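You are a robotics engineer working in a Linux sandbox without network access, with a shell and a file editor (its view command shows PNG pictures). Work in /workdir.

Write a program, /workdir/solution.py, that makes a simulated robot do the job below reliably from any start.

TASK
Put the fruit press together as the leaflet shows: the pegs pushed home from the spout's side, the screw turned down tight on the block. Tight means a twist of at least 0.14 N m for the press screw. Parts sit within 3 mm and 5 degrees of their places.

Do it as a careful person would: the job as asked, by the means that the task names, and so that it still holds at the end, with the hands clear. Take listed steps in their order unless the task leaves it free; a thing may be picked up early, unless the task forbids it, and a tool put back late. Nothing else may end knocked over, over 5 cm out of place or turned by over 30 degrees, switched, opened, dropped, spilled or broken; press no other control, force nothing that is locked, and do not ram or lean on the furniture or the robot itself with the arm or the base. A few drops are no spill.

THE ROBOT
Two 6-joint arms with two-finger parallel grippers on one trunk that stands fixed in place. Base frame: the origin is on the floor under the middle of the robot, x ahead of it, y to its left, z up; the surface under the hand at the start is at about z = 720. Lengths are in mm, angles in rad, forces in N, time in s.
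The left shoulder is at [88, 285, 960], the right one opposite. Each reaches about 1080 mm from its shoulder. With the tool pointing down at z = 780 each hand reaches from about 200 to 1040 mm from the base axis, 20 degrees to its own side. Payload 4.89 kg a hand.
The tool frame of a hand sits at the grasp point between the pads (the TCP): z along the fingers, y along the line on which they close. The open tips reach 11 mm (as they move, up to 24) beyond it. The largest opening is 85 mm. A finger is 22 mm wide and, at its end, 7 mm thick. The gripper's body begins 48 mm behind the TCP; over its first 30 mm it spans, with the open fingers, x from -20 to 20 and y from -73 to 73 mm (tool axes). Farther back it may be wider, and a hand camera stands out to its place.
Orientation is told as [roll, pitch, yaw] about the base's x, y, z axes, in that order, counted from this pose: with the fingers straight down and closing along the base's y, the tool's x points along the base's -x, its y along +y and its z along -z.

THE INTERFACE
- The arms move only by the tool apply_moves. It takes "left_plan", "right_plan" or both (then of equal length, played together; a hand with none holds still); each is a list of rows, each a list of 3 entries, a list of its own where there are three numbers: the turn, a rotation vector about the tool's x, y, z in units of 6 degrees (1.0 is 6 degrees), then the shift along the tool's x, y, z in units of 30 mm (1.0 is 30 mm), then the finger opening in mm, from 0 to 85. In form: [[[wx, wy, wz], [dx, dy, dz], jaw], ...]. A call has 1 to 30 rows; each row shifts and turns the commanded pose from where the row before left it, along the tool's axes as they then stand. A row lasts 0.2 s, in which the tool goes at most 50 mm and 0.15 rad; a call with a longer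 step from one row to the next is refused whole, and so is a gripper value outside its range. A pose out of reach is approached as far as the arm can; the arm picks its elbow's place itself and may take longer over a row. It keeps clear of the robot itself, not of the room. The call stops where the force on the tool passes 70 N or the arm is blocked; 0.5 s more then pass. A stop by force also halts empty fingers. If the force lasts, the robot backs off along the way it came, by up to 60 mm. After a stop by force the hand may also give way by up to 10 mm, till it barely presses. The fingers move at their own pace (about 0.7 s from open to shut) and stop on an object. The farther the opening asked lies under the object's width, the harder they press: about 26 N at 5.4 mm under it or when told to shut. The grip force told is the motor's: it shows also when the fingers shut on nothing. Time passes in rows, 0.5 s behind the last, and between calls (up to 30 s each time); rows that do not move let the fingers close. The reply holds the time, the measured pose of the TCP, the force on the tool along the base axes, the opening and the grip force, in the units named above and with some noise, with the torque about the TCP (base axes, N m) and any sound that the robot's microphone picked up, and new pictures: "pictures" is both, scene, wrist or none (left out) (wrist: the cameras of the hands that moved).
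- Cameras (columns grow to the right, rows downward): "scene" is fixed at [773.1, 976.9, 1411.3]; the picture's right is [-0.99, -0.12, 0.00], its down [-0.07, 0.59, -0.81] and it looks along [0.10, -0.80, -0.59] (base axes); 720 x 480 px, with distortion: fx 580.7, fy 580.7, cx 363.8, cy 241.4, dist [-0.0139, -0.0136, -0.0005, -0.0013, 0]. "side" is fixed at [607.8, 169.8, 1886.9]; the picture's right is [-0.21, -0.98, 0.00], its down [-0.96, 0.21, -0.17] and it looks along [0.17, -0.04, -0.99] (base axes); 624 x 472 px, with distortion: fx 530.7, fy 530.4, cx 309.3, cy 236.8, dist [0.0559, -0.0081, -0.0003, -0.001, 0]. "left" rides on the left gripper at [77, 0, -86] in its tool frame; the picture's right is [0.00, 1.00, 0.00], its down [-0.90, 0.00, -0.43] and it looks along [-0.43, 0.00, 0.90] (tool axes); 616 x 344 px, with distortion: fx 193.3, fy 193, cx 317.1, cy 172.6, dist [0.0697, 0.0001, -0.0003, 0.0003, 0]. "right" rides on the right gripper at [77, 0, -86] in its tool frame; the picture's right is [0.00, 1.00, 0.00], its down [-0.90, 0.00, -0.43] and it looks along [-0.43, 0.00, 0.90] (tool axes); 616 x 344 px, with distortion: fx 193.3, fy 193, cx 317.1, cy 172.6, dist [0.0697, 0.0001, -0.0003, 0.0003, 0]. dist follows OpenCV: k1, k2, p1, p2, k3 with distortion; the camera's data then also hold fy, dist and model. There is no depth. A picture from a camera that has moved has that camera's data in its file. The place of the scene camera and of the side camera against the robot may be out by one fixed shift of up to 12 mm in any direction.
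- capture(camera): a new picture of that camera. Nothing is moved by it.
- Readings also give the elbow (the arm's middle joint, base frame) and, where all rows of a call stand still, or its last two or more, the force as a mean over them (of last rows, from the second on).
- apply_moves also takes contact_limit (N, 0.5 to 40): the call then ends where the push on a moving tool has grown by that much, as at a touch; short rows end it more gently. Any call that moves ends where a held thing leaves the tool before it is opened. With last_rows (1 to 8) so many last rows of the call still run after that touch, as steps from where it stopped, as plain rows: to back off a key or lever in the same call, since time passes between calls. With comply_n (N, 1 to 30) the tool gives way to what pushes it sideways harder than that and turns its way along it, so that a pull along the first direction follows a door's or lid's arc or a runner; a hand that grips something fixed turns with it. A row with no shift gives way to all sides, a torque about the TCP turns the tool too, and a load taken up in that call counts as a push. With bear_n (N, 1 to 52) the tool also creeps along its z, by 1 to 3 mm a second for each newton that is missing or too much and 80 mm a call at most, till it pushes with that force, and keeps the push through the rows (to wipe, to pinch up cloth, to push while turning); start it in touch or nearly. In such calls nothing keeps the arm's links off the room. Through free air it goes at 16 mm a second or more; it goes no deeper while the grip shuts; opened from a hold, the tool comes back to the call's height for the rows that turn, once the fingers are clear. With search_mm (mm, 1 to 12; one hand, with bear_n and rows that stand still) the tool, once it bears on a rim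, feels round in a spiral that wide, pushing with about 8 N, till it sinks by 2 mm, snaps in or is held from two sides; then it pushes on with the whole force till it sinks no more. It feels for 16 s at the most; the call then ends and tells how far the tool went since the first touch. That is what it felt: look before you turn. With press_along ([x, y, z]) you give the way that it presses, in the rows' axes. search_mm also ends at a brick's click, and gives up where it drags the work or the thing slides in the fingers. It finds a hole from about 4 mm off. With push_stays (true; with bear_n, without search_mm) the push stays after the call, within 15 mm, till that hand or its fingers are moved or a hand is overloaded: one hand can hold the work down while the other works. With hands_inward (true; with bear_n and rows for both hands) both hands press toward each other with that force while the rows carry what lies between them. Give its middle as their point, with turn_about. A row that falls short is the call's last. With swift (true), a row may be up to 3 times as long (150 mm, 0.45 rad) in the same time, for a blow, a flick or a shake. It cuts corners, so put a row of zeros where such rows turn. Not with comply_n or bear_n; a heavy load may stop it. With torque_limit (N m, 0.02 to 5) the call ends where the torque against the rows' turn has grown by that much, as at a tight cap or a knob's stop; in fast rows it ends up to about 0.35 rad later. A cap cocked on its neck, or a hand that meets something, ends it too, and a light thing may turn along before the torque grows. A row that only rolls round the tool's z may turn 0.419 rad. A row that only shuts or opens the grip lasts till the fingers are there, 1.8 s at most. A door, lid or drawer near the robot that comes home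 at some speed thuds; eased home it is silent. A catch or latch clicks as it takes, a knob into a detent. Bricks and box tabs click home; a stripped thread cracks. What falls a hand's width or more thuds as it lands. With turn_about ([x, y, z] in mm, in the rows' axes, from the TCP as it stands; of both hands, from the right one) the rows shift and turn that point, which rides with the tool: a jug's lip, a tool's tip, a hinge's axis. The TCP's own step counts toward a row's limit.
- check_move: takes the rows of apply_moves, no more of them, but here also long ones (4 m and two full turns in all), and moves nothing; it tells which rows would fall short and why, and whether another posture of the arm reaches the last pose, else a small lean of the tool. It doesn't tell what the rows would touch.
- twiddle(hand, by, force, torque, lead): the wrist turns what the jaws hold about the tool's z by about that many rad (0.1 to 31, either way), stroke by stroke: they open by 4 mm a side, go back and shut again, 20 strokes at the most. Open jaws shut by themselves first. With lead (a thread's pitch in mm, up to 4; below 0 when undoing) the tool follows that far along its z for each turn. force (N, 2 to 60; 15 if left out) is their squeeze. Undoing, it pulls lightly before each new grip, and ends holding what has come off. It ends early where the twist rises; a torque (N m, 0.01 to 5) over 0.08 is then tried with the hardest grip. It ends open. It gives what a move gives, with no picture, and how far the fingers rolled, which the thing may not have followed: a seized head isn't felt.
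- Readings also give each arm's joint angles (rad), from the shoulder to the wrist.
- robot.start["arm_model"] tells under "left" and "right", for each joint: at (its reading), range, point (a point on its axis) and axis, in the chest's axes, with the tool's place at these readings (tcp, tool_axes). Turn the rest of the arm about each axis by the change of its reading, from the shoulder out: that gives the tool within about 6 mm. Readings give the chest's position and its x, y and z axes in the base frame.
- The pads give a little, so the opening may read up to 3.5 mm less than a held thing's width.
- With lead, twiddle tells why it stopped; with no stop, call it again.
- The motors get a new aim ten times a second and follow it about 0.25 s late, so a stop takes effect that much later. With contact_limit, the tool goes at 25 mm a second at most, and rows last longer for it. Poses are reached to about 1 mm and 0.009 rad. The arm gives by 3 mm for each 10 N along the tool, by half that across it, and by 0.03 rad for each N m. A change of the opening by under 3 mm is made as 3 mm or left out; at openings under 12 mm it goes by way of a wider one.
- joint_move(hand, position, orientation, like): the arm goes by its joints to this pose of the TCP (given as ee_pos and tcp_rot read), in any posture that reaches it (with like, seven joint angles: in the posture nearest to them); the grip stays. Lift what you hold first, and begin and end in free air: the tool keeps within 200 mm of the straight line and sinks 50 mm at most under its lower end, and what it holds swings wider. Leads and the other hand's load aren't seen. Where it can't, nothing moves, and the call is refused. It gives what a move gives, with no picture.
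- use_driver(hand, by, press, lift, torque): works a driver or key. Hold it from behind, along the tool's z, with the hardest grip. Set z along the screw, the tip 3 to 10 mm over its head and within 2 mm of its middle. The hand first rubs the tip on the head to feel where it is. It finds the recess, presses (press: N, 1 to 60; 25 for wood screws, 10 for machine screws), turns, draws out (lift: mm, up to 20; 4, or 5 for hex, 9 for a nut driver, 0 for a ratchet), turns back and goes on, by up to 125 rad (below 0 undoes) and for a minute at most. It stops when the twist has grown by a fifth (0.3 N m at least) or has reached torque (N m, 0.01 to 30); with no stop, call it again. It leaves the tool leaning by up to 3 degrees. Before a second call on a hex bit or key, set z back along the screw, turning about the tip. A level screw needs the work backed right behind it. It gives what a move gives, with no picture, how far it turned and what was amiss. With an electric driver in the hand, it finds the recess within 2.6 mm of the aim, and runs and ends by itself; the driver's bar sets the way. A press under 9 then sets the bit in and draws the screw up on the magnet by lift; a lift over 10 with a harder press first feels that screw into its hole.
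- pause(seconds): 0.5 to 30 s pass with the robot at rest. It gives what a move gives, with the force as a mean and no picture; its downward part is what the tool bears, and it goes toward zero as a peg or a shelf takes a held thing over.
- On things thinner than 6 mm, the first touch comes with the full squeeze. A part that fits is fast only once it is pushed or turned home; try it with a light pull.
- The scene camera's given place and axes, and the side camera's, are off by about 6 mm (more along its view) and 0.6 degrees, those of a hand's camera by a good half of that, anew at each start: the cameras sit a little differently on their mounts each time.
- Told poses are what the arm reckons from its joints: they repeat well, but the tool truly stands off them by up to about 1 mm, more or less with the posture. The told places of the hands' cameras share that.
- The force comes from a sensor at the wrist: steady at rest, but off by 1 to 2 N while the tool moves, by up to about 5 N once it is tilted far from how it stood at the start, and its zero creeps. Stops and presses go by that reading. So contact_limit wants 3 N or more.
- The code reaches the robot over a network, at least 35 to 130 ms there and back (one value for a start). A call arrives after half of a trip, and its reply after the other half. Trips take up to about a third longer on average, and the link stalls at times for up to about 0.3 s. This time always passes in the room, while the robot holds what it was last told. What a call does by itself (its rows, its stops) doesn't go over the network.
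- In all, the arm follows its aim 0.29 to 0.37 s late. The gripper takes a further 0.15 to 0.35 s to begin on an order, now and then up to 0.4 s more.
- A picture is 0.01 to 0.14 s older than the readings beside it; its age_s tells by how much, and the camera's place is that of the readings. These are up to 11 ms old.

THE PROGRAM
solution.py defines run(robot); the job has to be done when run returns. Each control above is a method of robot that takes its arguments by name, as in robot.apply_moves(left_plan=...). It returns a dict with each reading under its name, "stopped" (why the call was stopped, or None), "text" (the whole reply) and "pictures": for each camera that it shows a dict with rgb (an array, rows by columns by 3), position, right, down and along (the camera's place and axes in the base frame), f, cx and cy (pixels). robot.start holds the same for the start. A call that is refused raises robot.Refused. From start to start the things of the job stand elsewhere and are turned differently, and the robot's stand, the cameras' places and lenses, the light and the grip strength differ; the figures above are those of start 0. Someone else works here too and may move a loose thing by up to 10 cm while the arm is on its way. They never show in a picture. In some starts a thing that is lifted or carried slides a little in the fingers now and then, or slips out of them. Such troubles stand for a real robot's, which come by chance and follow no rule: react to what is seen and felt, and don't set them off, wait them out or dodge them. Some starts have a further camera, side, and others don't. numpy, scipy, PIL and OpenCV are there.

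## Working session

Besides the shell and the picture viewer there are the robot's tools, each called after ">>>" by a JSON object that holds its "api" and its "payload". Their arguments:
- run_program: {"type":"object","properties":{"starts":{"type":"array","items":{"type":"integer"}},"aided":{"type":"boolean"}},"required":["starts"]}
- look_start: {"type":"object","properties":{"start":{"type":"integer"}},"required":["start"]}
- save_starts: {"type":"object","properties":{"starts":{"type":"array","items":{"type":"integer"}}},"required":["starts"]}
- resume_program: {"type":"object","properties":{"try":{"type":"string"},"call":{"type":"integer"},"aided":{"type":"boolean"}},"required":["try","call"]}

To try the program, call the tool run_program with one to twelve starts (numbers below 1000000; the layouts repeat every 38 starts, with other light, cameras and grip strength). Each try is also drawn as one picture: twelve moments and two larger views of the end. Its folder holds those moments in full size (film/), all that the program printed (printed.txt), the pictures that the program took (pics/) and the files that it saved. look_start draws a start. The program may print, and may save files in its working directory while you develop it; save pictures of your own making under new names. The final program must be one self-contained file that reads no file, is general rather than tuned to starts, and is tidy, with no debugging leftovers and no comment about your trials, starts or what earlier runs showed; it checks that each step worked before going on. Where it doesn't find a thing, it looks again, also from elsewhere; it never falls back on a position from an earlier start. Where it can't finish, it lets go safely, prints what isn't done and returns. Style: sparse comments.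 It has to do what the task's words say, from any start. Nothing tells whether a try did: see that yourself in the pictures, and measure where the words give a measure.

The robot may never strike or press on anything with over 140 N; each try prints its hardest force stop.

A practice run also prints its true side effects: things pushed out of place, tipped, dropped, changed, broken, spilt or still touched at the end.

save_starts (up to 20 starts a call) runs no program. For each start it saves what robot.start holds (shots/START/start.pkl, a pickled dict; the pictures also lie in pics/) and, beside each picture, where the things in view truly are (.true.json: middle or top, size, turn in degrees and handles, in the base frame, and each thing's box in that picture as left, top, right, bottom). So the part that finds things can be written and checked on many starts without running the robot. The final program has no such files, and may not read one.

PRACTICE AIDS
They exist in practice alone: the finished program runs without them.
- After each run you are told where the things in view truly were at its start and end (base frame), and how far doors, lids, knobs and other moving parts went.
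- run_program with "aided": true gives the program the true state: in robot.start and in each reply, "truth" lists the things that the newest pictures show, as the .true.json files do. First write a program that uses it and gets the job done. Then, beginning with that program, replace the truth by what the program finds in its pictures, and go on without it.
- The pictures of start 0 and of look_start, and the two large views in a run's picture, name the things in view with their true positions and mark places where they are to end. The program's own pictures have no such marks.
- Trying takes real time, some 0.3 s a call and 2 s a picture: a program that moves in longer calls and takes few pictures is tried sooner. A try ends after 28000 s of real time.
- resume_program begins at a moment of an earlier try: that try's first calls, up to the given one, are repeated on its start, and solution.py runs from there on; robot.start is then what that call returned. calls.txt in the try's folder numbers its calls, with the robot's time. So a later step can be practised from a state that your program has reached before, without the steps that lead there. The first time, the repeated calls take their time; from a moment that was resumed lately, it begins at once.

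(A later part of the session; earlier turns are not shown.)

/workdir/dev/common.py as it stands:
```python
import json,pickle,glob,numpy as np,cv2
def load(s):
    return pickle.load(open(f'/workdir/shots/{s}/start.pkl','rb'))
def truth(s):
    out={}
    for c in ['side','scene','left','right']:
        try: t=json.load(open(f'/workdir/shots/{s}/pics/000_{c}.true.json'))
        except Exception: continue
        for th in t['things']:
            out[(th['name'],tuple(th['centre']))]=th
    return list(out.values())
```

View /workdir/dev/v/side0.png

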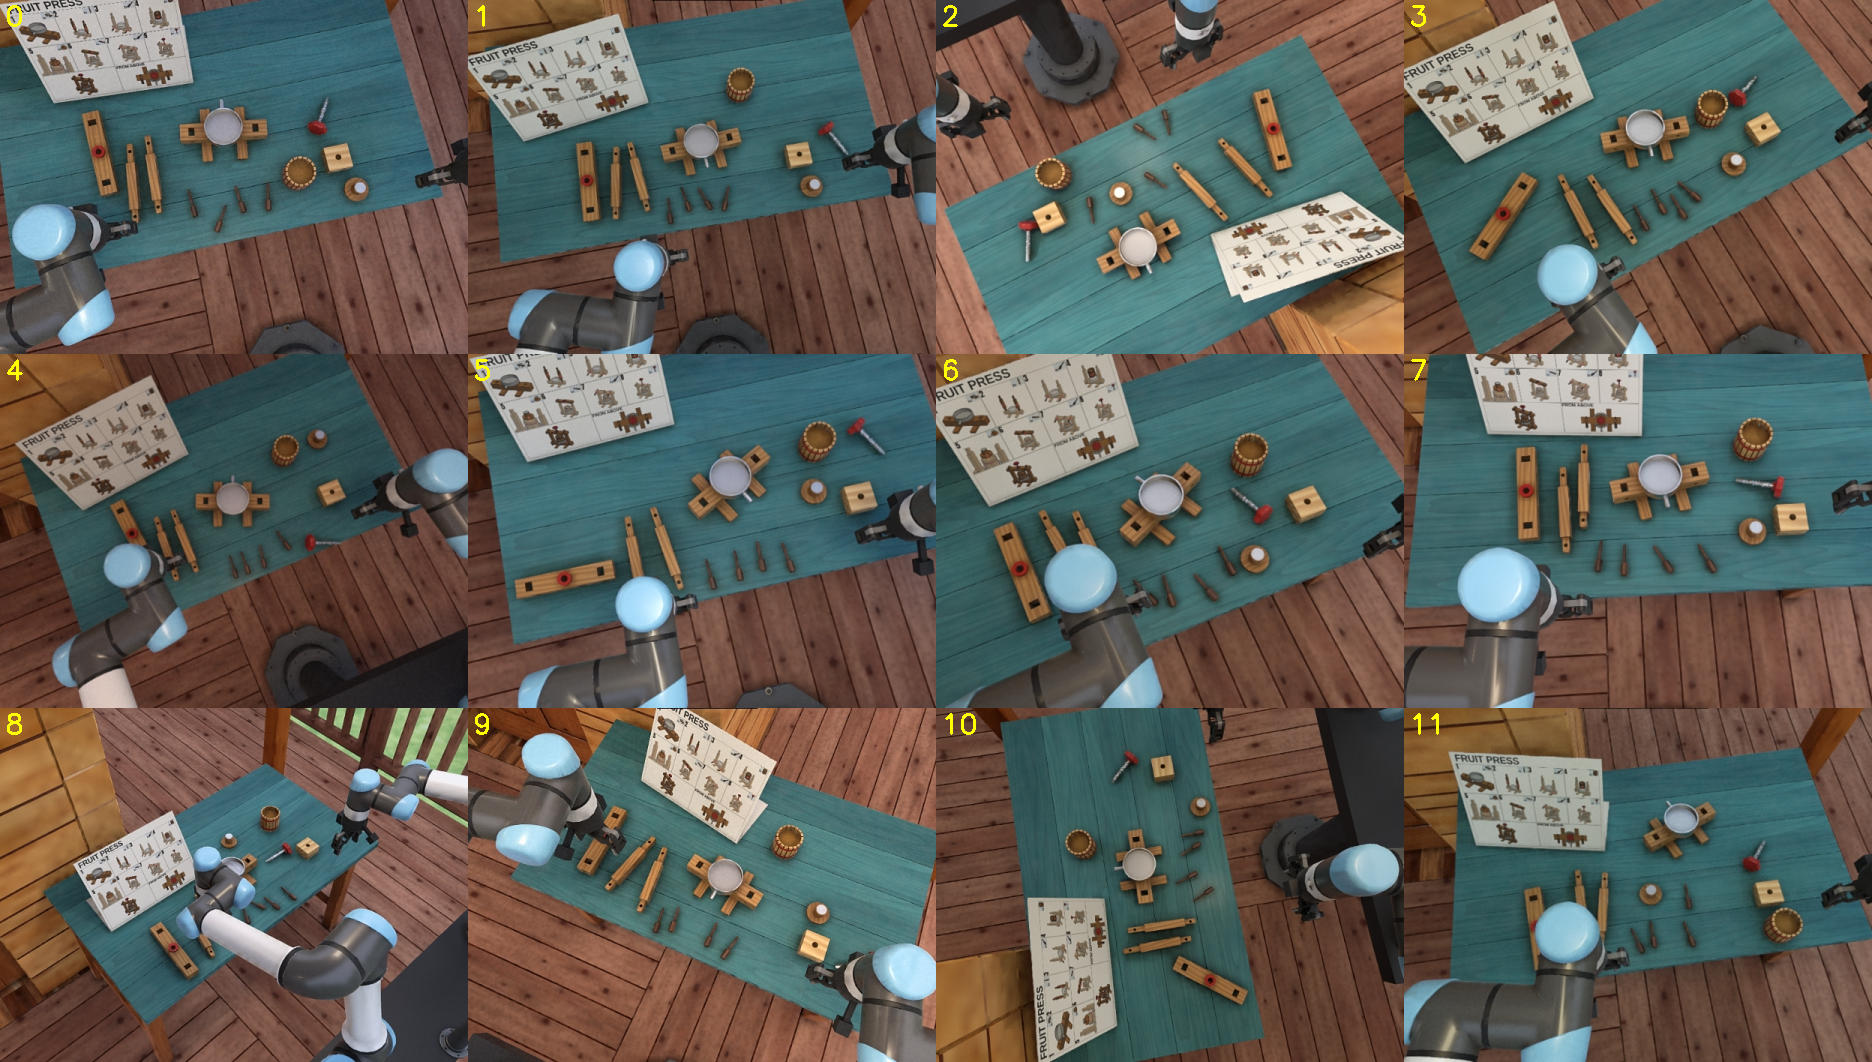

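View /workdir/dev/v/a.png

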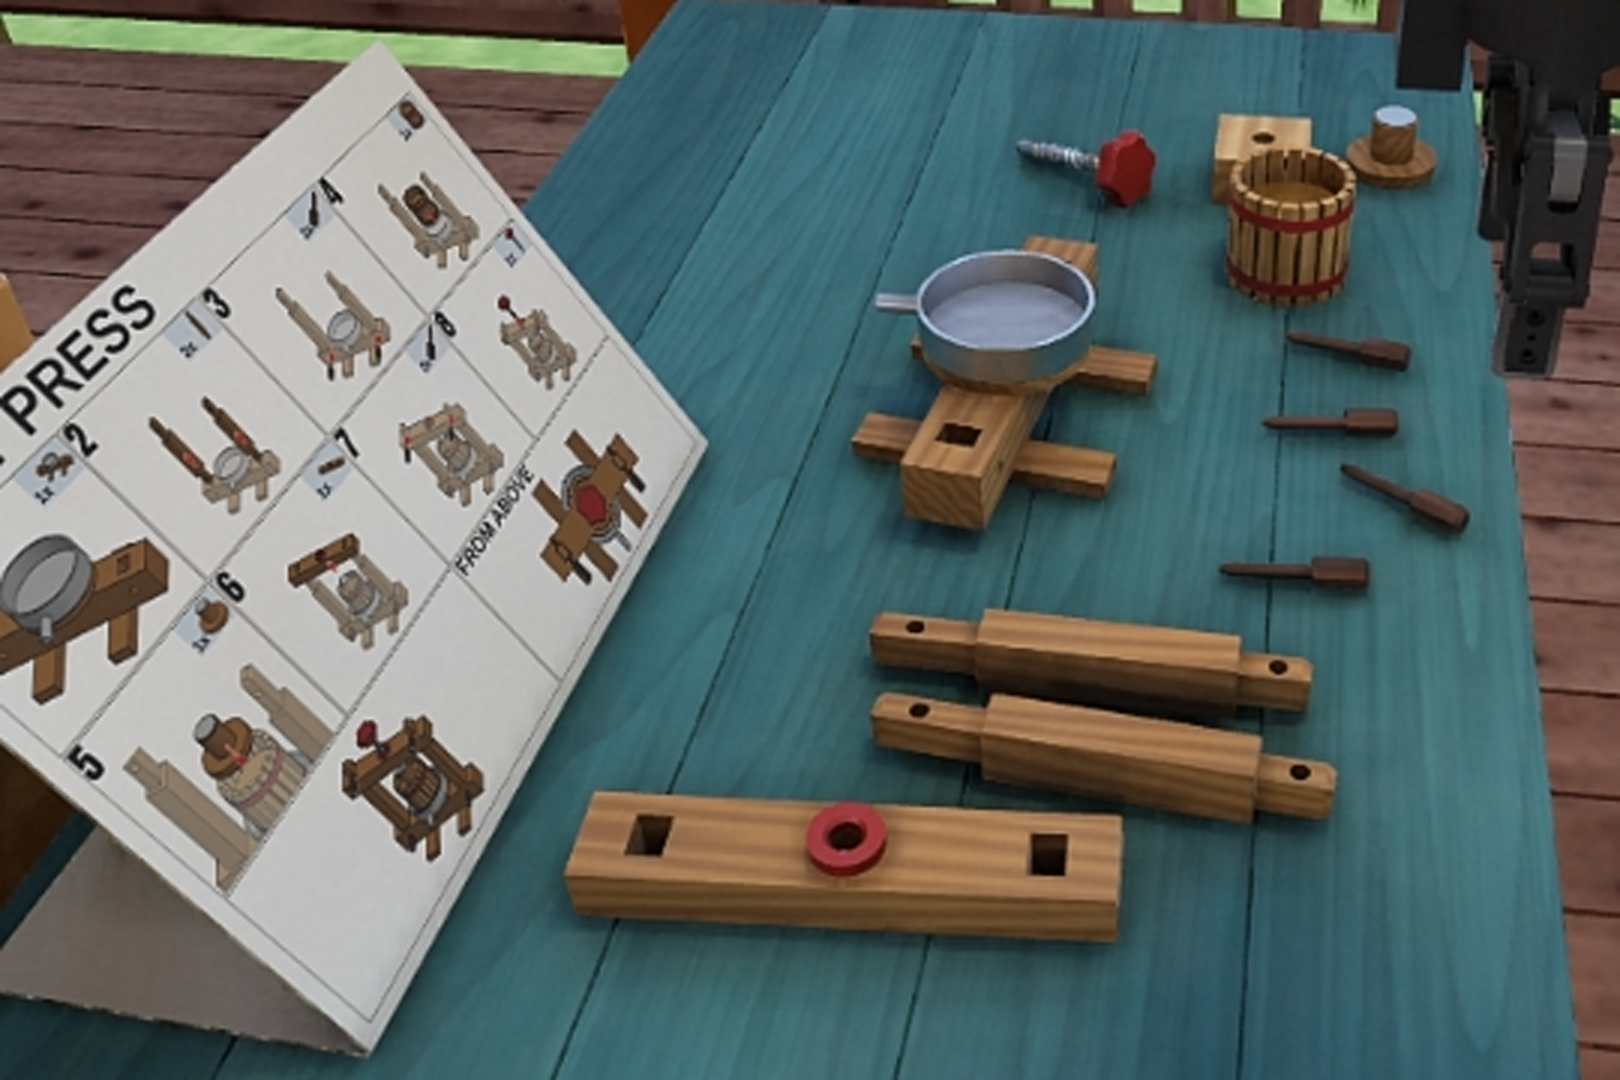

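View /workdir/dev/v/side1.png

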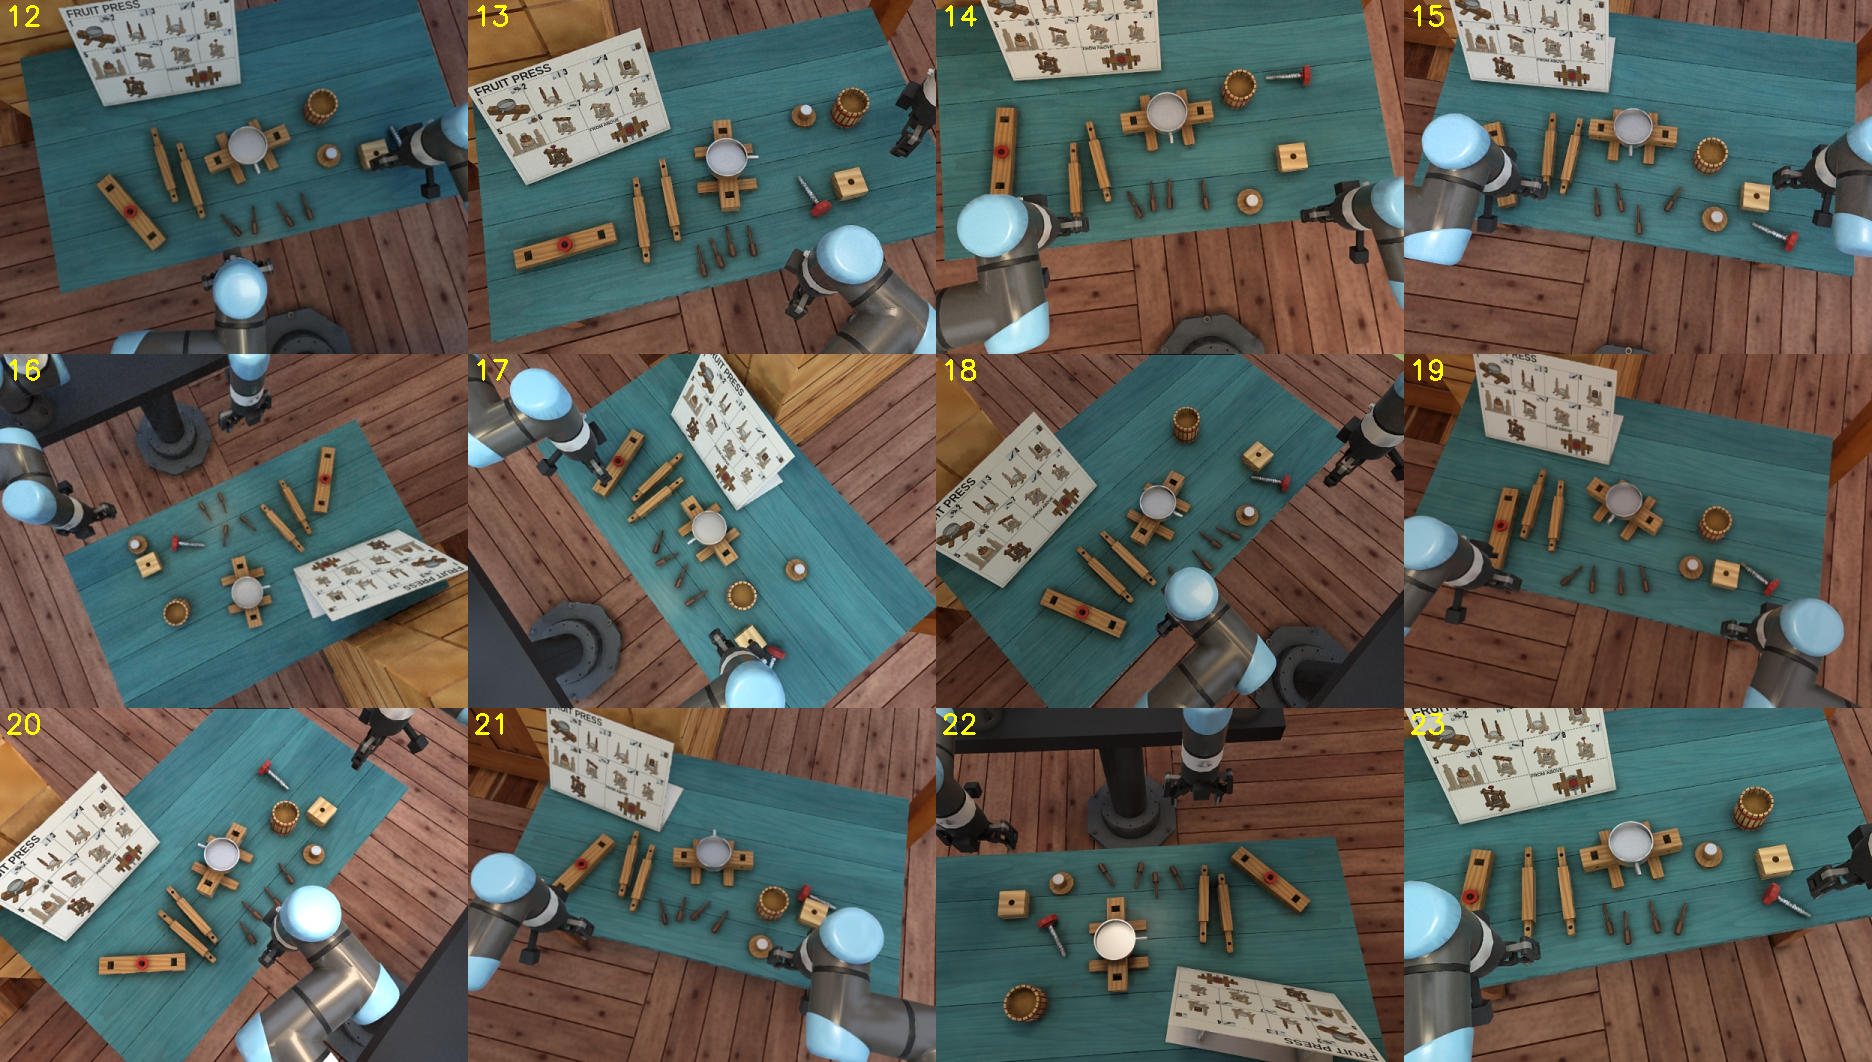

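View /workdir/dev/v/side2.png

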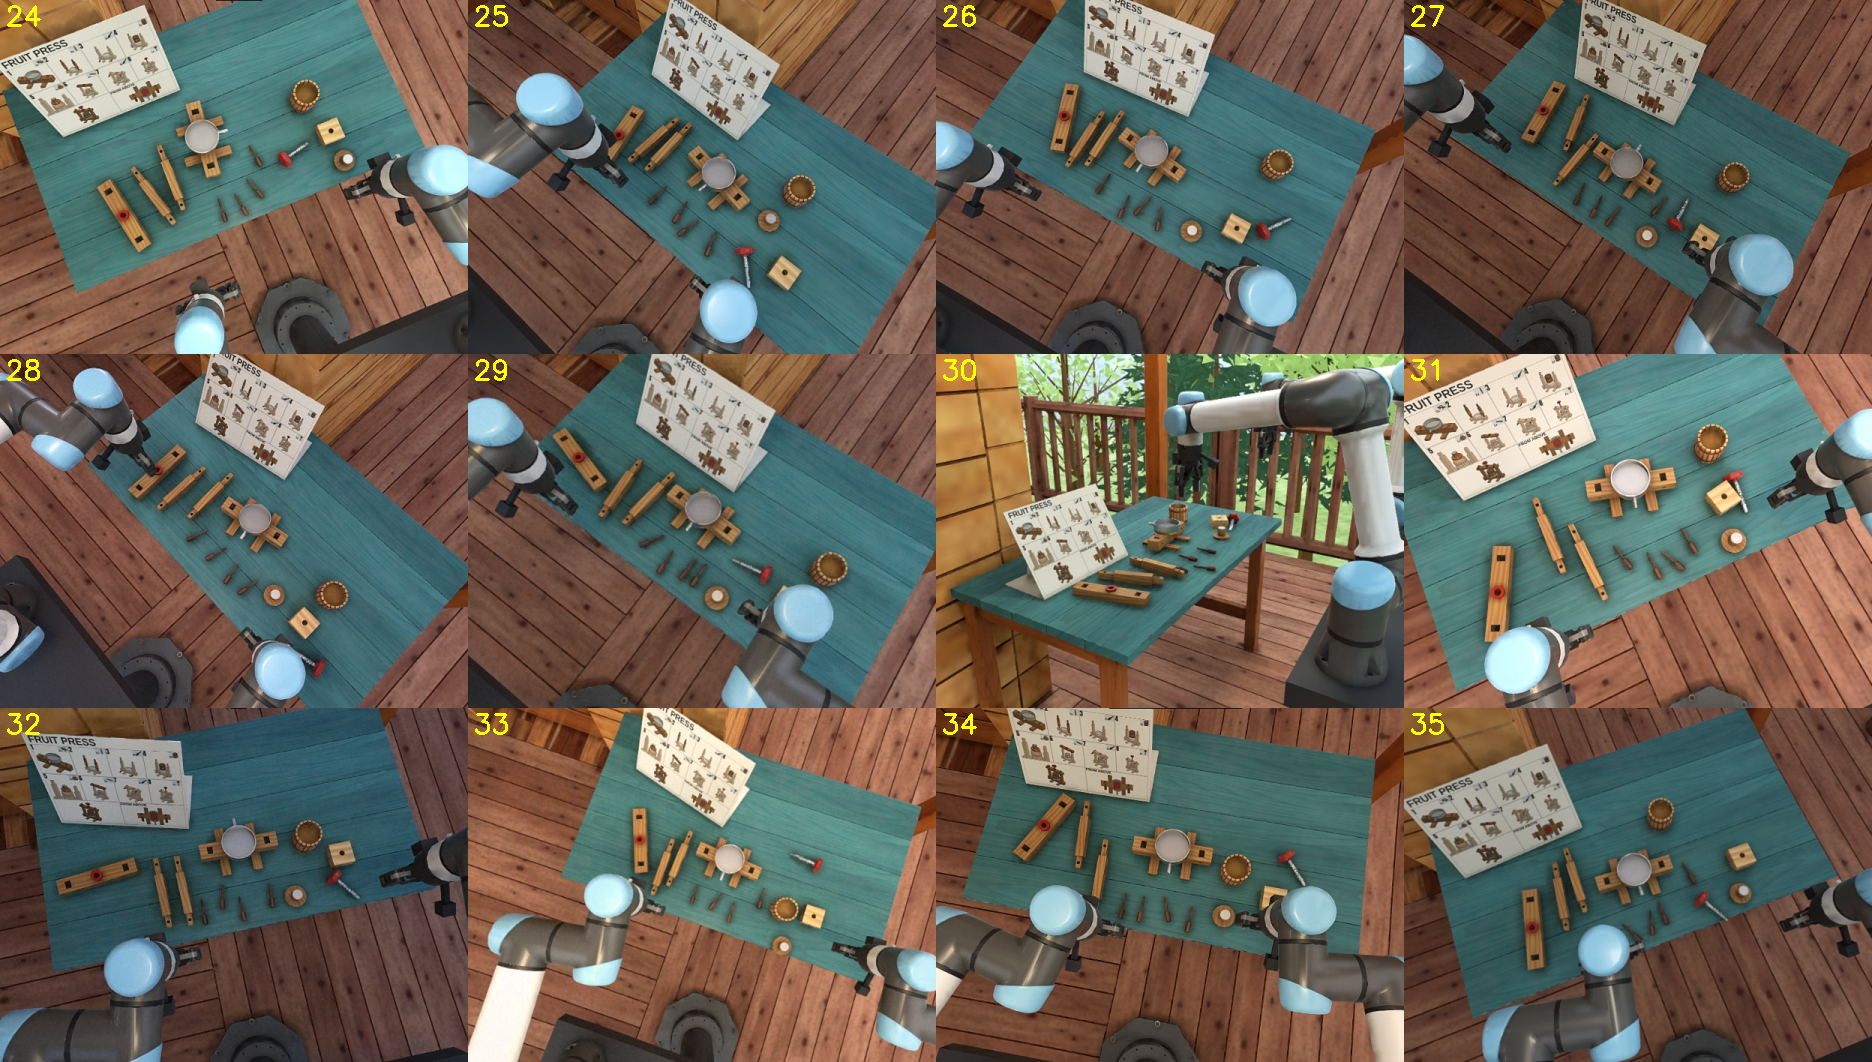

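```bash
cd /workdir; python3 -c "
import sys; sys.path.insert(0,'dev')
from common import *
for s in range(38):
    T=truth(s)
    d={}
    for t in T: d.setdefault(t['name'],[]).append('%d,%d,%d'%(t['centre'][0],t['centre'][1],t['yaw'])+('' if t['tilt'] in(0,90,80) else '!%d'%t['tilt']))
    print(s,' | '.join(k.split()[-1][:4]+' '+' '.join(d[k]) for k in ['press base','press beam','press post','press screw','pressing block','screw block','slatted basket']))
import collections
c=collections.Counter()
P=[]
for s in range(38):
    for t in truth(s):
        c[(t['name'],tuple(t['size']),t['tilt'],tuple(t['foot_top_z']))]+=1
        if t['name']=='press peg': P.append(t['centre'][:2]+[t['yaw']])
for k in c: print(k,c[k])
print(np.min(P,0),np.max(P,0))
"
```

```text
0 base 935,116,82 | beam 949,480,4 | post 856,340,-92 842,402,-95 | scre 932,-184,-34 | bloc 691,-226,-65 | bloc 790,-190,-90 | bask 766,-67,-1
1 base 870,-40,-86 | beam 820,329,-1 | post 809,171,-84 802,244,-98 | scre 820,-473,-149 | bloc 687,-364,-85 | bloc 790,-340,-90 | bask 1049,-199,-68
2 base 987,-37,91 | beam 854,484,168 | post 924,198,-74 921,354,-76 | scre 826,-329,-29 | bloc 819,-20,-77 | bloc 790,-240,-90 | bask 681,-170,88
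3 base 933,71,-106 | beam 915,520,-57 | post 789,255,-84 830,339,-90 | scre 928,-277,-68 | bloc 742,-115,69 | bloc 790,-240,-90 | bask 910,-135,-90
4 base 843,88,67 | beam 875,445,-174 | post 785,292,-91 784,359,-93 | scre 591,-146,-113 | bloc 943,-287,-136 | bloc 740,-240,-90 | bask 938,-150,36
5 base 856,37,-62 | beam 701,510,-91 | post 724,239,-83 713,325,-91 | scre 898,-369,-146 | bloc 789,-183,-179 | bloc 740,-290,-90 | bask 913,-218,137
6 base 924,101,116 | beam 891,471,-175 | post 873,301,-86 907,368,-81 | scre 851,-111,19 | bloc 710,-61,100 | bloc 790,-240,-90 | bask 964,-162,159
7 base 849,36,-80 | beam 845,377,3 | post 859,232,-92 795,282,-88 | scre 843,-225,72 | bloc 716,-195,167 | bloc 740,-290,-90 | bask 957,-216,112
8 base 882,62,-87 | beam 770,440,-4 | post 795,230,-92 764,323,-103 | scre 851,-169,82 | bloc 1048,-68,99 | bloc 790,-290,-90 | bask 1012,-278,93
9 base 818,128,-99 | beam 804,556,-180 | post 742,343,-85 765,430,-104 | scre 741,-320,121 | bloc 849,-175,16 | bloc 740,-190,-90 | bask 1027,-7,73
10 base 877,48,89 | beam 714,457,-36 | post 839,256,-92 864,316,-89 | scre 882,-316,40 | bloc 632,-135,86 | bloc 740,-290,-90 | bask 1060,-61,-141
11 base 1005,-112,113 | beam 732,363,5 | post 767,166,-99 784,230,-89 | scre 881,-347,-41 | bloc 794,15,40 | bloc 740,-340,-90 | bask 632,-346,119
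12 base 839,66,-81 | beam 745,431,28 | post 795,246,-85 857,311,-86 | scre 754,-374,5 | bloc 770,-165,-54 | bloc 740,-290,-90 | bask 911,-171,-6
13 base 836,-107,-54 | beam 1072,292,48 | post 916,51,-137 950,135,-139 | scre 605,-157,-32 | bloc 727,-361,116 | bloc 530,-233,-135 | bask 628,-430,-70
14 base 886,87,-88 | beam 842,543,173 | post 790,287,-82 733,356,-92 | scre 974,-267,83 | bloc 634,-112,99 | bloc 740,-240,-90 | bask 944,-118,166
15 base 872,73,-88 | beam 729,434,-156 | post 785,238,-92 790,304,-84 | scre 649,-347,71 | bloc 665,-187,39 | bloc 740,-290,-90 | bask 835,-152,-150
16 base 982,-9,169 | beam 736,438,-35 | post 831,212,-75 781,292,-88 | scre 733,-130,60 | bloc 652,-302,-92 | bloc 740,-290,-90 | bask 938,-263,-25
17 base 801,-42,-92 | beam 709,333,-158 | post 730,151,-88 783,212,-82 | scre 691,-487,-150 | bloc 951,-314,91 | bloc 690,-390,-90 | bask 753,-266,-170
18 base 836,64,-75 | beam 766,438,-157 | post 794,238,-89 806,320,-89 | scre 658,-259,28 | bloc 631,-121,69 | bloc 740,-290,-90 | bask 980,-203,99
19 base 927,-55,-111 | beam 785,290,6 | post 859,142,-81 881,222,-89 | scre 809,-484,58 | bloc 793,-291,-156 | bloc 790,-390,-90 | bask 931,-333,-108
20 base 826,54,104 | beam 790,449,44 | post 782,245,-97 748,305,-90 | scre 888,-296,180 | bloc 619,-162,37 | bloc 690,-290,-90 | bask 766,-185,18
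21 base 937,-17,101 | beam 817,380,156 | post 826,184,-89 863,240,-85 | scre 885,-364,-101 | bloc 700,-218,-46 | bloc 835,-351,-99 | bask 829,-225,-163
22 base 822,1,-179 | beam 656,443,-136 | post 717,246,-96 748,305,-90 | scre 791,-171,26 | bloc 629,-163,125 | bloc 690,-290,-90 | bask 963,-230,68
23 base 878,8,-86 | beam 829,407,164 | post 810,183,-91 824,273,-96 | scre 678,-347,-129 | bloc 843,-188,-36 | bloc 790,-340,-90 | bask 936,-321,-89
24 base 924,106,-6 | beam 793,438,11 | post 851,253,-91 817,328,-75 | scre 774,-163,-77 | bloc 684,-301,93 | bloc 790,-290,-90 | bask 930,-254,26
25 base 847,97,-100 | beam 756,460,-169 | post 836,302,-91 824,360,-96 | scre 683,-145,-135 | bloc 845,-115,-56 | bloc 740,-240,-90 | bask 974,-132,161
26 base 823,117,-98 | beam 803,453,21 | post 804,292,-92 769,349,-91 | scre 813,-350,-37 | bloc 665,-118,120 | bloc 740,-240,-90 | bask 992,-265,-54
27 base 804,47,89 | beam 819,417,10 | post 735,212,-93 851,295,-74 | scre 778,-186,3 | bloc 648,-133,39 | bloc 740,-290,-90 | bask 965,-269,175
28 base 806,111,-78 | beam 692,500,-176 | post 768,295,-86 712,390,-89 | scre 614,-316,103 | bloc 685,-113,84 | bloc 690,-240,-90 | bask 814,-240,-96
29 base 865,63,-92 | beam 792,505,74 | post 816,236,-95 793,331,-84 | scre 818,-148,98 | bloc 685,-118,158 | bloc 790,-290,-90 | bask 939,-335,128
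30 base 882,-138,96 | beam 793,349,13 | post 774,112,-92 803,229,-71 | scre 726,-443,107 | bloc 712,-304,-21 | bloc 782,-430,-56 | bask 963,-373,51
31 base 935,-62,-105 | beam 807,382,156 | post 786,135,-88 900,204,-92 | scre 789,-338,176 | bloc 673,-259,-160 | bloc 794,-285,-80 | bask 951,-321,103
32 base 884,-71,89 | beam 884,388,96 | post 783,130,-89 791,197,-89 | scre 684,-379,-141 | bloc 689,-217,-157 | bloc 790,-390,-90 | bask 867,-292,93
33 base 882,174,-95 | beam 851,522,22 | post 836,355,-94 784,405,-90 | scre 989,-105,82 | bloc 648,-120,-29 | bloc 790,-190,-90 | bask 777,-78,-155
34 base 833,45,-89 | beam 841,466,155 | post 722,257,-87 840,341,-85 | scre 850,-346,-137 | bloc 662,-149,-174 | bloc 740,-290,-90 | bask 805,-158,122
35 base 855,14,-93 | beam 808,373,168 | post 913,200,-92 877,261,-98 | scre 663,-184,-150 | bloc 679,-291,171 | bloc 790,-340,-90 | bask 1021,-143,-13
36 base 860,64,-174 | beam 895,490,-41 | post 807,215,-104 749,345,-91 | scre 752,-402,-105 | bloc 732,-157,160 | bloc 740,-290,-90 | bask 876,-181,86
37 base 824,-73,94 | beam 767,383,-136 | post 734,121,-104 731,207,-94 | scre 1014,-243,-84 | bloc 651,-220,120 | bloc 740,-390,-90 | bask 844,-295,-107
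('press base', (250.0, 163.0, 89.0), 0, (720.0, 809.0)) 38
('press post', (26.0, 36.0, 230.0), 90, (720.0, 756.0)) 76
('press peg', (17.0, 17.0, 83.0), 90, (720.0, 737.0)) 152
('slatted basket', (85.0, 86.0, 80.0), 0, (720.0, 800.0)) 38
('pressing block', (69.0, 69.0, 46.0), 0, (720.0, 766.0)) 38
('press beam', (250.0, 48.0, 38.0), 0, (720.0, 758.0)) 38
('press screw', (50.0, 58.0, 118.0), 80, (701.0, 772.0)) 38
('screw block', (70.0, 70.0, 40.0), 0, (720.0, 760.0)) 38
[ 611. -186. -140.] [834. 267. -56.]
```

```bash
cd /workdir; cat > dev/lib0.py <<'E'
import numpy as np, cv2, json, pickle
from scipy.spatial.transform import Rotation as Rot
R0=np.diag([-1.,1,-1])
Z=np.array([0,0,1.])
def unit(v):
    v=np.asarray(v,float); return v/np.linalg.norm(v)
def rpy2R(r): return Rot.from_euler('xyz',r).as_matrix()@R0
def R2rpy(R): return Rot.from_matrix(R@R0.T).as_euler('xyz')
def rot(ax,a): return Rot.from_rotvec(unit(ax)*a).as_matrix()
def down(yaw,pitch=0): return rot(Z,yaw)@rot([0,1,0],-pitch)@R0
class Bot:
    def __init__(s,robot):
        s.r=robot; s.last=robot.start; s.n=0
        s.jaw={h:min(85.,s.last[h+'_width']) for h in('left','right')}
        s.log=[]
    def pose(s,h): return np.array(s.last[h+'_ee_pos']),rpy2R(s.last[h+'_tcp_rot'])
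    def rows(s,h,p1,R1,jaw,step=45,astep=0.14):
        p0,Ra=s.pose(h); p1=np.asarray(p1,float)
        w=Rot.from_matrix(Ra.T@R1).as_rotvec()
        n=int(max(1,np.ceil(np.linalg.norm(p1-p0)/step),np.ceil(np.linalg.norm(w)/astep)))
        out=[];R=Ra
        for i in range(n):
            out.append([list(w/n/np.radians(6)),list(R.T@(p1-p0)/n/30),float(jaw)])
            R=R@Rot.from_rotvec(w/n).as_matrix()
        return out
    def go(s,h,p=None,R=None,jaw=None,step=45,astep=0.14,hold=0,**kw):
        p0,Ra=s.pose(h)
        p=p0 if p is None else p; R=Ra if R is None else R
        if jaw is not None: s.jaw[h]=jaw
        rows=s.rows(h,p,R,s.jaw[h],step,astep)+[[[0,0,0],[0,0,0],float(s.jaw[h])]]*hold
        for i in range(0,len(rows),30):
            s.last=s.r.apply_moves(**{h+'_plan':rows[i:i+30]},pictures='none',**kw)
            if s.last['stopped']: break
        q,Rq=s.pose(h)
        print(h,'t',s.last['t'],'p',q.round(1),'err',(q-p).round(1),np.degrees(Rot.from_matrix(Rq@R.T).as_rotvec()).round(2),'F',s.last[h+'_force'],'T',s.last[h+'_ft_torque'],'w',s.last[h+'_width'],s.last[h+'_grasp_force'],s.last['stopped'])
        return s.last
    def pic(s,c,tag=''):
        r=s.r.capture(camera=c); p=r['pictures'][c]
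        s.log.append(dict(tag=tag,cam=c,pic=p,state={k:v for k,v in s.last.items() if k not in('pictures',)},truth=r.get('truth')))
        return p
    def save(s):
        pickle.dump(s.log,open('log.pkl','wb'))
    def look(s,h,target,dist,yaw,pitch,tag=''):
        R=down(yaw,pitch)
        cam=np.asarray(target,float)-R@np.array([-0.431,0,0.9024])*dist
        p=cam-R@np.array([77,0,-86.])
        s.go(h,p,R)
        return s.pic(h,tag)
E
cat > dev/e1.py <<'E'
def run(robot):
    b=Bot(robot)
    print(robot.start.get('truth'))
    r=b.go('left',[700,400,1000]); print(r['text']); print([k for k in r])
    r=robot.capture(camera='left'); print(r['text']); print([k for k in r])
    for y in (520,420,320):
        b.go('left',[960,y,1000],down(0,0.5)); b.pic('left','leaf')
    b.go('left',[850,400,950],down(0,0))
    b.go('left',[850,370,830],down(0,0)); b.pic('left','posts')
    b.go('left',[900,370,830],down(0,-0.44)); b.pic('left','posts')
    b.go('left',[950,480,830],down(0,0)); b.pic('left','beam')
    b.go('left',[900,116,900],down(0,0)); b.pic('left','base')
    b.go('left',[800,116,830],down(0,0.4)); b.pic('left','base')
    b.go('left',[740,240,780],down(0,0)); b.pic('left','peg')
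    b.go('left',[700,400,1000],down(0,0))
    b.go('right',[920,-184,830],down(0,0)); b.pic('right','screw')
    b.go('right',[760,-150,860],down(0,0)); b.pic('right','blocks')
    b.save()
E
cat dev/lib0.py dev/e1.py > solution.py
```

```text
(no output)
```

>>> {"api": "run_program", "payload": {"starts": [0], "aided": true}}

```text
start 0: the program ran to its end; ended at 29 s after 26 calls; force stops 0; side effects: none; picture: runs/003_start0/film.png
truly, at the start (base frame, mm): press base middle [935.0, 116.0, 764.0], turned 82.0 degrees; press post middle [856.0, 340.0, 738.0], turned -92.0 degrees; press post middle [842.0, 402.0, 738.0], turned -95.0 degrees; press peg middle [752.0, 249.0, 728.0], turned -86.0 degrees; press peg middle [690.0, 175.0, 728.0], turned -121.0 degrees; press peg middle [734.0, 111.0, 728.0], turned -83.0 degrees; press peg middle [723.0, 29.0, 728.0], turned -102.0 degrees; slatted basket middle [766.0, -67.0, 760.0], turned -1.0 degrees; pressing block middle [691.0, -226.0, 743.0], turned -65.0 degrees; press beam middle [949.0, 480.0, 739.0], turned 4.0 degrees; press screw middle [932.0, -184.0, 737.0], turned -34.0 degrees; screw block middle [790.0, -190.0, 740.0], turned -90.0 degrees
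truly, at the end (base frame, mm): press base middle [935.0, 116.0, 764.0], turned 82.0 degrees; press post middle [856.0, 340.0, 738.0], turned -92.0 degrees; press post middle [842.0, 402.0, 738.0], turned -95.0 degrees; press peg middle [752.0, 249.0, 728.0], turned -86.0 degrees; press peg middle [690.0, 175.0, 728.0], turned -121.0 degrees; press peg middle [734.0, 111.0, 728.0], turned -83.0 degrees; press peg middle [723.0, 29.0, 728.0], turned -102.0 degrees; slatted basket middle [766.0, -67.0, 760.0], turned -1.0 degrees; pressing block middle [691.0, -226.0, 743.0], turned -65.0 degrees; press beam middle [949.0, 480.0, 739.0], turned 4.0 degrees; press screw middle [932.0, -184.0, 737.0], turned -34.0 degrees; screw block middle [790.0, -190.0, 740.0], turned -90.0 degrees
dth: 85.1
right_grasp_force: 0.1
right_joint angles: [0.003, 0.25, 0.0, 1.459, 1.709, 1.571, 0.003]
right_elbow: [165.0, -413.1, 1371.9]
left joints allow a turn about the tool's z of: [2.793, -3.142]
chest position: [0.2, -0.2, 960.1]
chest axes: [[1.0, 0.0, 0.0], [0.0, 1.0, 0.0], [0.0, 0.0, 1.0]]
['stopped', 'text', 't', 'left_ee_pos', 'left_tcp_rot', 'left_force', 'left_ft_torque', 'left_width', 'left_grasp_force', 'left_joint angles', 'left_elbow', 'right_ee_pos', 'right_tcp_rot', 'right_force', 'right_ft_torque', 'right_width', 'right_grasp_force', 'right_joint angles', 'right_elbow', "left joints allow a turn about the tool's z of", 'chest position', 'chest axes', 'truth', 'pictures']
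taken
['stopped', 'text', 'taken', 'truth', 'pictures']
left t 4.2 p [ 959.1  520.5 1000.3] err [-0.9  0.5  0.3] [ 0.1   0.34 -0.17] F [-0.9, -0.2, -1.6] T [-0.02, -0.23, 0.0] w 85.1 0.0 None
left t 5.7 p [ 961.5  419.4 1000.2] err [ 1.5 -0.6  0.2] [ 0.2  -0.34  0.4 ] F [-0.7, -0.1, -2.1] T [-0.03, -0.22, 0.01] w 85.1 0.1 None
left t 7.2 p [ 959.7  319.7 1000.9] err [-0.3 -0.3  0.9] [-0.25  0.17 -0.19] F [-0.6, 0.2, -1.9] T [-0.08, -0.18, -0.02] w 85.1 0.1 None
left t 8.9 p [849.6 400.4 949.7] err [-0.4  0.4 -0.3] [-0.4  -0.29 -0.  ] F [0.1, -0.1, 0.1] T [0.01, 0.02, 0.0] w 85.1 0.0 None
left t 10.3 p [850.2 370.1 829.5] err [ 0.2  0.1 -0.5] [ 0.23  0.11 -0.  ] F [0.0, 0.1, -0.6] T [-0.02, 0.02, 0.01] w 85.1 0.0 None
left t 12.1 p [888.3 370.8 830. ] err [-11.7   0.8   0. ] [-0.11 -5.9   0.04] F [0.2, 0.3, 0.8] T [-0.03, 0.01, 0.03] w 85.1 0.0 None
left t 14.6 p [950.1 478.8 829. ] err [ 0.1 -1.2 -1. ] [ 0.11  0.29 -0.11] F [0.1, 0.0, -0.9] T [-0.02, 0.03, 0.0] w 85.1 0.1 None
left t 17.3 p [900.8 115.6 900. ] err [ 0.8 -0.4  0. ] [ 0.23  0.29 -0.  ] F [-0.3, 0.3, -1.1] T [-0.06, -0.03, 0.02] w 85.1 0.0 None
left t 20.1 p [800.4 117.1 829.7] err [ 0.4  1.1 -0.3] [-0.11 -0.17 -0.04] F [-0.3, 0.1, -1.5] T [-0.03, -0.13, -0.01] w 85.1 0.1 None
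left t 21.9 p [739.3 239.8 780.2] err [-0.7 -0.2  0.2] [-0.23 -0.12  0.23] F [-0.3, -0.1, -0.6] T [0.01, -0.06, 0.02] w 85.1 0.2 None
left t 24.2 p [ 700.2  399.5 1000. ] err [ 0.2 -0.5  0. ] [-0.11 -0.23  0.23] F [-0.2, 0.2, -0.3] T [-0.03, -0.03, 0.0] w 85.1 0.1 None
right t 26.8 p [ 919.5 -183.9  829.8] err [-0.5  0.1 -0.2] [-0.11  0.11  0.  ] F [0.4, 0.1, 0.1] T [-0.02, 0.06, 0.0] w 85.1 0.0 None
right t 28.5 p [ 759.8 -149.7  860.6] err [-0.2  0.3  0.6] [ 0.   -0.23  0.  ] F [0.4, 0.1, 0.4] T [0.01, 0.05, -0.03] w 85.1 0.1 None
```

```bash
cd /workdir; ls -R runs/003_start0 | head -80; head -c 5000 runs/003_start0/printed.txt; cat runs/003_start0/calls.txt | cut -c1-200 | head
```

```text
runs/003_start0:
calls.txt
film
film.png
log.pkl
pics
printed.txt
solution.py

runs/003_start0/film:
00_0s.png
01_0s.png
02_6s.png
03_6s.png
04_12s.png
05_12s.png
06_17s.png
07_17s.png
08_24s.png
09_24s.png
10_29s.png
11_29s.png

runs/003_start0/pics:
000_left.json
000_left.png
000_right.json
000_right.png
000_scene.json
000_scene.png
000_side.json
000_side.png
002_left.json
002_left.png
004_left.json
004_left.png
007_left.json
007_left.png
009_left.json
009_left.png
012_left.json
012_left.png
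015_left.json
015_left.png
017_left.json
017_left.png
020_left.json
020_left.png
022_left.json
022_left.png
024_left.json
024_left.png
028_right.json
028_right.png
030_right.json
030_right.png
[{'name': 'press base', 'centre': [935.0, 116.0, 764.0], 'size': [250.0, 163.0, 89.0], 'yaw': 82.0, 'tilt': 0, 'foot_top_z': [720.0, 809.0]}, {'name': 'press post', 'centre': [856.0, 340.0, 738.0], 'size': [26.0, 36.0, 230.0], 'yaw': -92.0, 'tilt': 90, 'foot_top_z': [720.0, 756.0]}, {'name': 'press post', 'centre': [842.0, 402.0, 738.0], 'size': [26.0, 36.0, 230.0], 'yaw': -95.0, 'tilt': 90, 'foot_top_z': [720.0, 756.0]}, {'name': 'press peg', 'centre': [752.0, 249.0, 728.0], 'size': [17.0, 17.0, 83.0], 'yaw': -86.0, 'tilt': 90, 'foot_top_z': [720.0, 737.0]}, {'name': 'press peg', 'centre': [690.0, 175.0, 728.0], 'size': [17.0, 17.0, 83.0], 'yaw': -121.0, 'tilt': 90, 'foot_top_z': [720.0, 737.0]}, {'name': 'press peg', 'centre': [734.0, 111.0, 728.0], 'size': [17.0, 17.0, 83.0], 'yaw': -83.0, 'tilt': 90, 'foot_top_z': [720.0, 737.0]}, {'name': 'press peg', 'centre': [723.0, 29.0, 728.0], 'size': [17.0, 17.0, 83.0], 'yaw': -102.0, 'tilt': 90, 'foot_top_z': [720.0, 737.0]}, {'name': 'slatted basket', 'centre': [766.0, -67.0, 760.0], 'size': [85.0, 86.0, 80.0], 'yaw': -1.0, 'tilt': 0, 'foot_top_z': [720.0, 800.0]}, {'name': 'pressing block', 'centre': [691.0, -226.0, 743.0], 'size': [69.0, 69.0, 46.0], 'yaw': -65.0, 'tilt': 0, 'foot_top_z': [720.0, 766.0]}, {'name': 'press beam', 'centre': [949.0, 480.0, 739.0], 'size': [250.0, 48.0, 38.0], 'yaw': 4.0, 'tilt': 0, 'foot_top_z': [720.0, 758.0]}, {'name': 'press screw', 'centre': [932.0, -184.0, 737.0], 'size': [50.0, 58.0, 118.0], 'yaw': -34.0, 'tilt': 80, 'foot_top_z': [701.0, 772.0]}, {'name': 'screw block', 'centre': [790.0, -190.0,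 740.0], 'size': [70.0, 70.0, 40.0], 'yaw': -90.0, 'tilt': 0, 'foot_top_z': [720.0, 760.0]}]
left t 1.6 p [699.9 400.3 999.7] err [-0.1  0.3 -0.3] [0. 0. 0.] F [-0.1, 0.2, 0.0] T [-0.03, -0.01, 0.02] w 85.1 0.1 None
t: 1.6
left_ee_pos: [699.9, 400.3, 999.7]
left_tcp_rot: [0.0, 0.0, -0.002]
left_force: [-0.1, 0.2, 0.0]
left_ft_torque: [-0.03, -0.01, 0.02]
left_width: 85.1
left_grasp_force: 0.1
left_joint angles: [-0.18, 0.365, 0.0, 1.506, 1.871, 1.571, -0.182]
left_elbow: [210.0, 439.9, 1357.0]
right_ee_pos: [653.2, -284.0, 1075.7]
right_tcp_rot: [0.0, 0.0, 0.0]
right_force: [0.2, 0.1, -0.1]
right_ft_torque: [-0.01, 0.05, -0.02]
right_width: 85.1
right_grasp_force: 0.1
right_joint angles: [0.003, 0.25, 0.0, 1.459, 1.709, 1.571, 0.003]
right_elbow: [165.0, -413.1, 1371.9]
left joints allow a turn about the tool's z of: [2.793, -3.142]
chest position: [0.2, -0.2, 960.1]
chest axes: [[1.0, 0.0, 0.0], [0.0, 1.0, 0.0], [0.0, 0.0, 1.0]]
['stopped', 'text', 't', 'left_ee_pos', 'left_tcp_rot', 'left_force', 'left_ft_torque', 'left_width', 'left_grasp_force', 'left_joint angles', 'left_elbow', 'right_ee_pos', 'right_tcp_rot', 'right_force', 'right_ft_torque', 'right_width', 'right_grasp_force', 'right_joint angles', 'right_elbow', "left joints allow a turn about the tool's z of", 'chest position', 'chest axes', 'truth', 'pictures']
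taken
['stopped', 'text', 'taken', 'truth', 'pictures']
left t 4.2 p [ 959.1  520.5 1000.3] err [-0.9  0.5  0.3] [ 0.1   0.34 -0.17] F [-0.9, -0.2, -1.6] T [-0.02, -0.23, 0.0] w 85.1 0.0 None
left t 5.7 p [ 961.5  419.4 1000.2] err [ 1.5 -0.6  0.2] [ 0.2  -0.34  0.4 ] F [-0.7, -0.1, -2.1] T [-0.03, -0.22, 0.01] w 85.1 0.1 None
left t 7.2 p [ 959.7  319.7 1000.9] err [-0.3 -0.3  0.9] [-0.25  0.17 -0.19] F [-0.6, 0.2, -1.9] T [-0.08, -0.18, -0.02] w 85.1 0.1 None
left t 8.9 p [849.6 400.4 949.7] err [-0.4  0.4 -0.3] [-0.4  -0.29 -0.  ] F [0.1, -0.1, 0.1] T [0.01, 0.02, 0.0] w 85.1 0.0 None
left t 10.3 p [850.2 370.1 829.5] err [ 0.2  0.1 -0.5] [ 0.23  0.11 -0.  ] F [0.0, 0.1, -0.6] T [-0.02, 0.02, 0.01] w 85.1 0.0 None
left t 12.1 p [888.3 370.8 830. ] err [-11.7   0.8   0. ] [-0.11 -5.9   0.04] F [0.2, 0.3, 0.8] T [-0.03, 0.01, 0.03] w 85.1 0.0 None
left t 14.6 p [950.1 478.8 829. ] err [ 0.1 -1.2 -1. ] [ 0.11  0.29 -0.11] F [0.1, 0.0, -0.9] T [-0.02, 0.03, 0.0] w 85.1 0.1 None
left t 17.3 p [900.8 115.6 900. ] err [ 0.8 -0.4  0. ] [ 0.23  0.29 -0.  ] F [-0.3, 0.3, -1.1] T [-0.06, -0.03, 0.02] w 85.1 0.0 None
left t 20.1 p [800.4 117.1 829.7] err [ 0.4  1.1 -0.3] [-0.11 -0.17 -0.04] F [-0.3, 0.1, -1.5] T [-0.03, -0.13, -0.01] w 85.1 0.1 None
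left t 21.9 p [739.3 239.8 780.2] err [-0.7 -0.2  0.2] [-0.23 -0.12  0.23] F [-0.3, -0.1, -0.6] T [0.01, -0.06, 0.02] w 85.1 0.2 None
left t 24.2 p [ 700.2  399.5 1000. ] err [ 0.2 -0.5  0. ] [-0.11 -0.23  0.23] F [-0.2, 0.2, -0.3] T [-0.03, -0.03, 0.0] w 85.1 0.1 None
right t 26.8 p [ 919.5 -183.9  829.8] err [-0.5  0.1 -0.2] [-0.11  0.11  0.  ] F [0.4, 0.1, 0.1] T [-0.02, 0.06, 0.0] w 85.1 0.0 None
right t 28.5 p [ 759.8 -149.7  860.6] err [-0.2  0.3  0.6] [ 0.   -0.23  0.  ] F [0.4, 0.1, 0.4] T [0.01, 0.05, -0.03] w 85.1 0.1 None
1 1.6 s apply_moves
2 2.0 s capture
3 4.2 s apply_moves
4 4.3 s capture
5 5.7 s apply_moves
6 5.8 s capture
7 7.2 s apply_moves
8 7.4 s capture
9 8.9 s apply_moves
10 10.3 s apply_moves
```

```bash
cd /workdir; cat > dev/mont.py <<'E'
import sys,cv2,numpy as np
out,cols,sc=sys.argv[1],int(sys.argv[2]),float(sys.argv[3])
ims=[cv2.imread(f) for f in sys.argv[4:]]
h=max(i.shape[0] for i in ims);w=max(i.shape[1] for i in ims)
L=[]
for f,i in zip(sys.argv[4:],ims):
    c=np.zeros((h,w,3),np.uint8);c[:i.shape[0],:i.shape[1]]=i
    c=cv2.resize(c,None,fx=sc,fy=sc,interpolation=cv2.INTER_CUBIC if sc>1 else cv2.INTER_AREA)
    cv2.putText(c,f.split('/')[-1][:-4],(3,14),0,0.5,(0,255,255),1);L.append(c)
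while len(L)%cols: L.append(L[0]*0)
cv2.imwrite(out,np.vstack([np.hstack(L[i:i+cols]) for i in range(0,len(L),cols)]))
E
P=runs/003_start0/pics; python3 dev/mont.py dev/v/a.png 2 1.5 $P/007_left.png $P/012_left.png $P/017_left.png $P/020_left.png $P/022_left.png $P/024_left.png $P/028_right.png $P/030_right.png
python3 - <<'E'
import sys; sys.path.insert(0,'dev')
from common import *
for s in (30,4,13):
    S=load(s)
im=load(30)['pictures']['side']['rgb'][:,:,::-1]
ims=[]
for s in range(38):
    im=load(s)['pictures']['scene']['rgb'][:,:,::-1].copy()
    im=cv2.resize(im,(240,160),interpolation=cv2.INTER_AREA);cv2.putText(im,str(s),(5,20),0,0.7,(0,255,255),2);ims.append(im)
ims+=[ims[0]*0]*2
cv2.imwrite('dev/v/b.png',np.vstack([np.hstack(ims[i*8:i*8+8]) for i in range(5)]))
E
```

```text
(no output)
```

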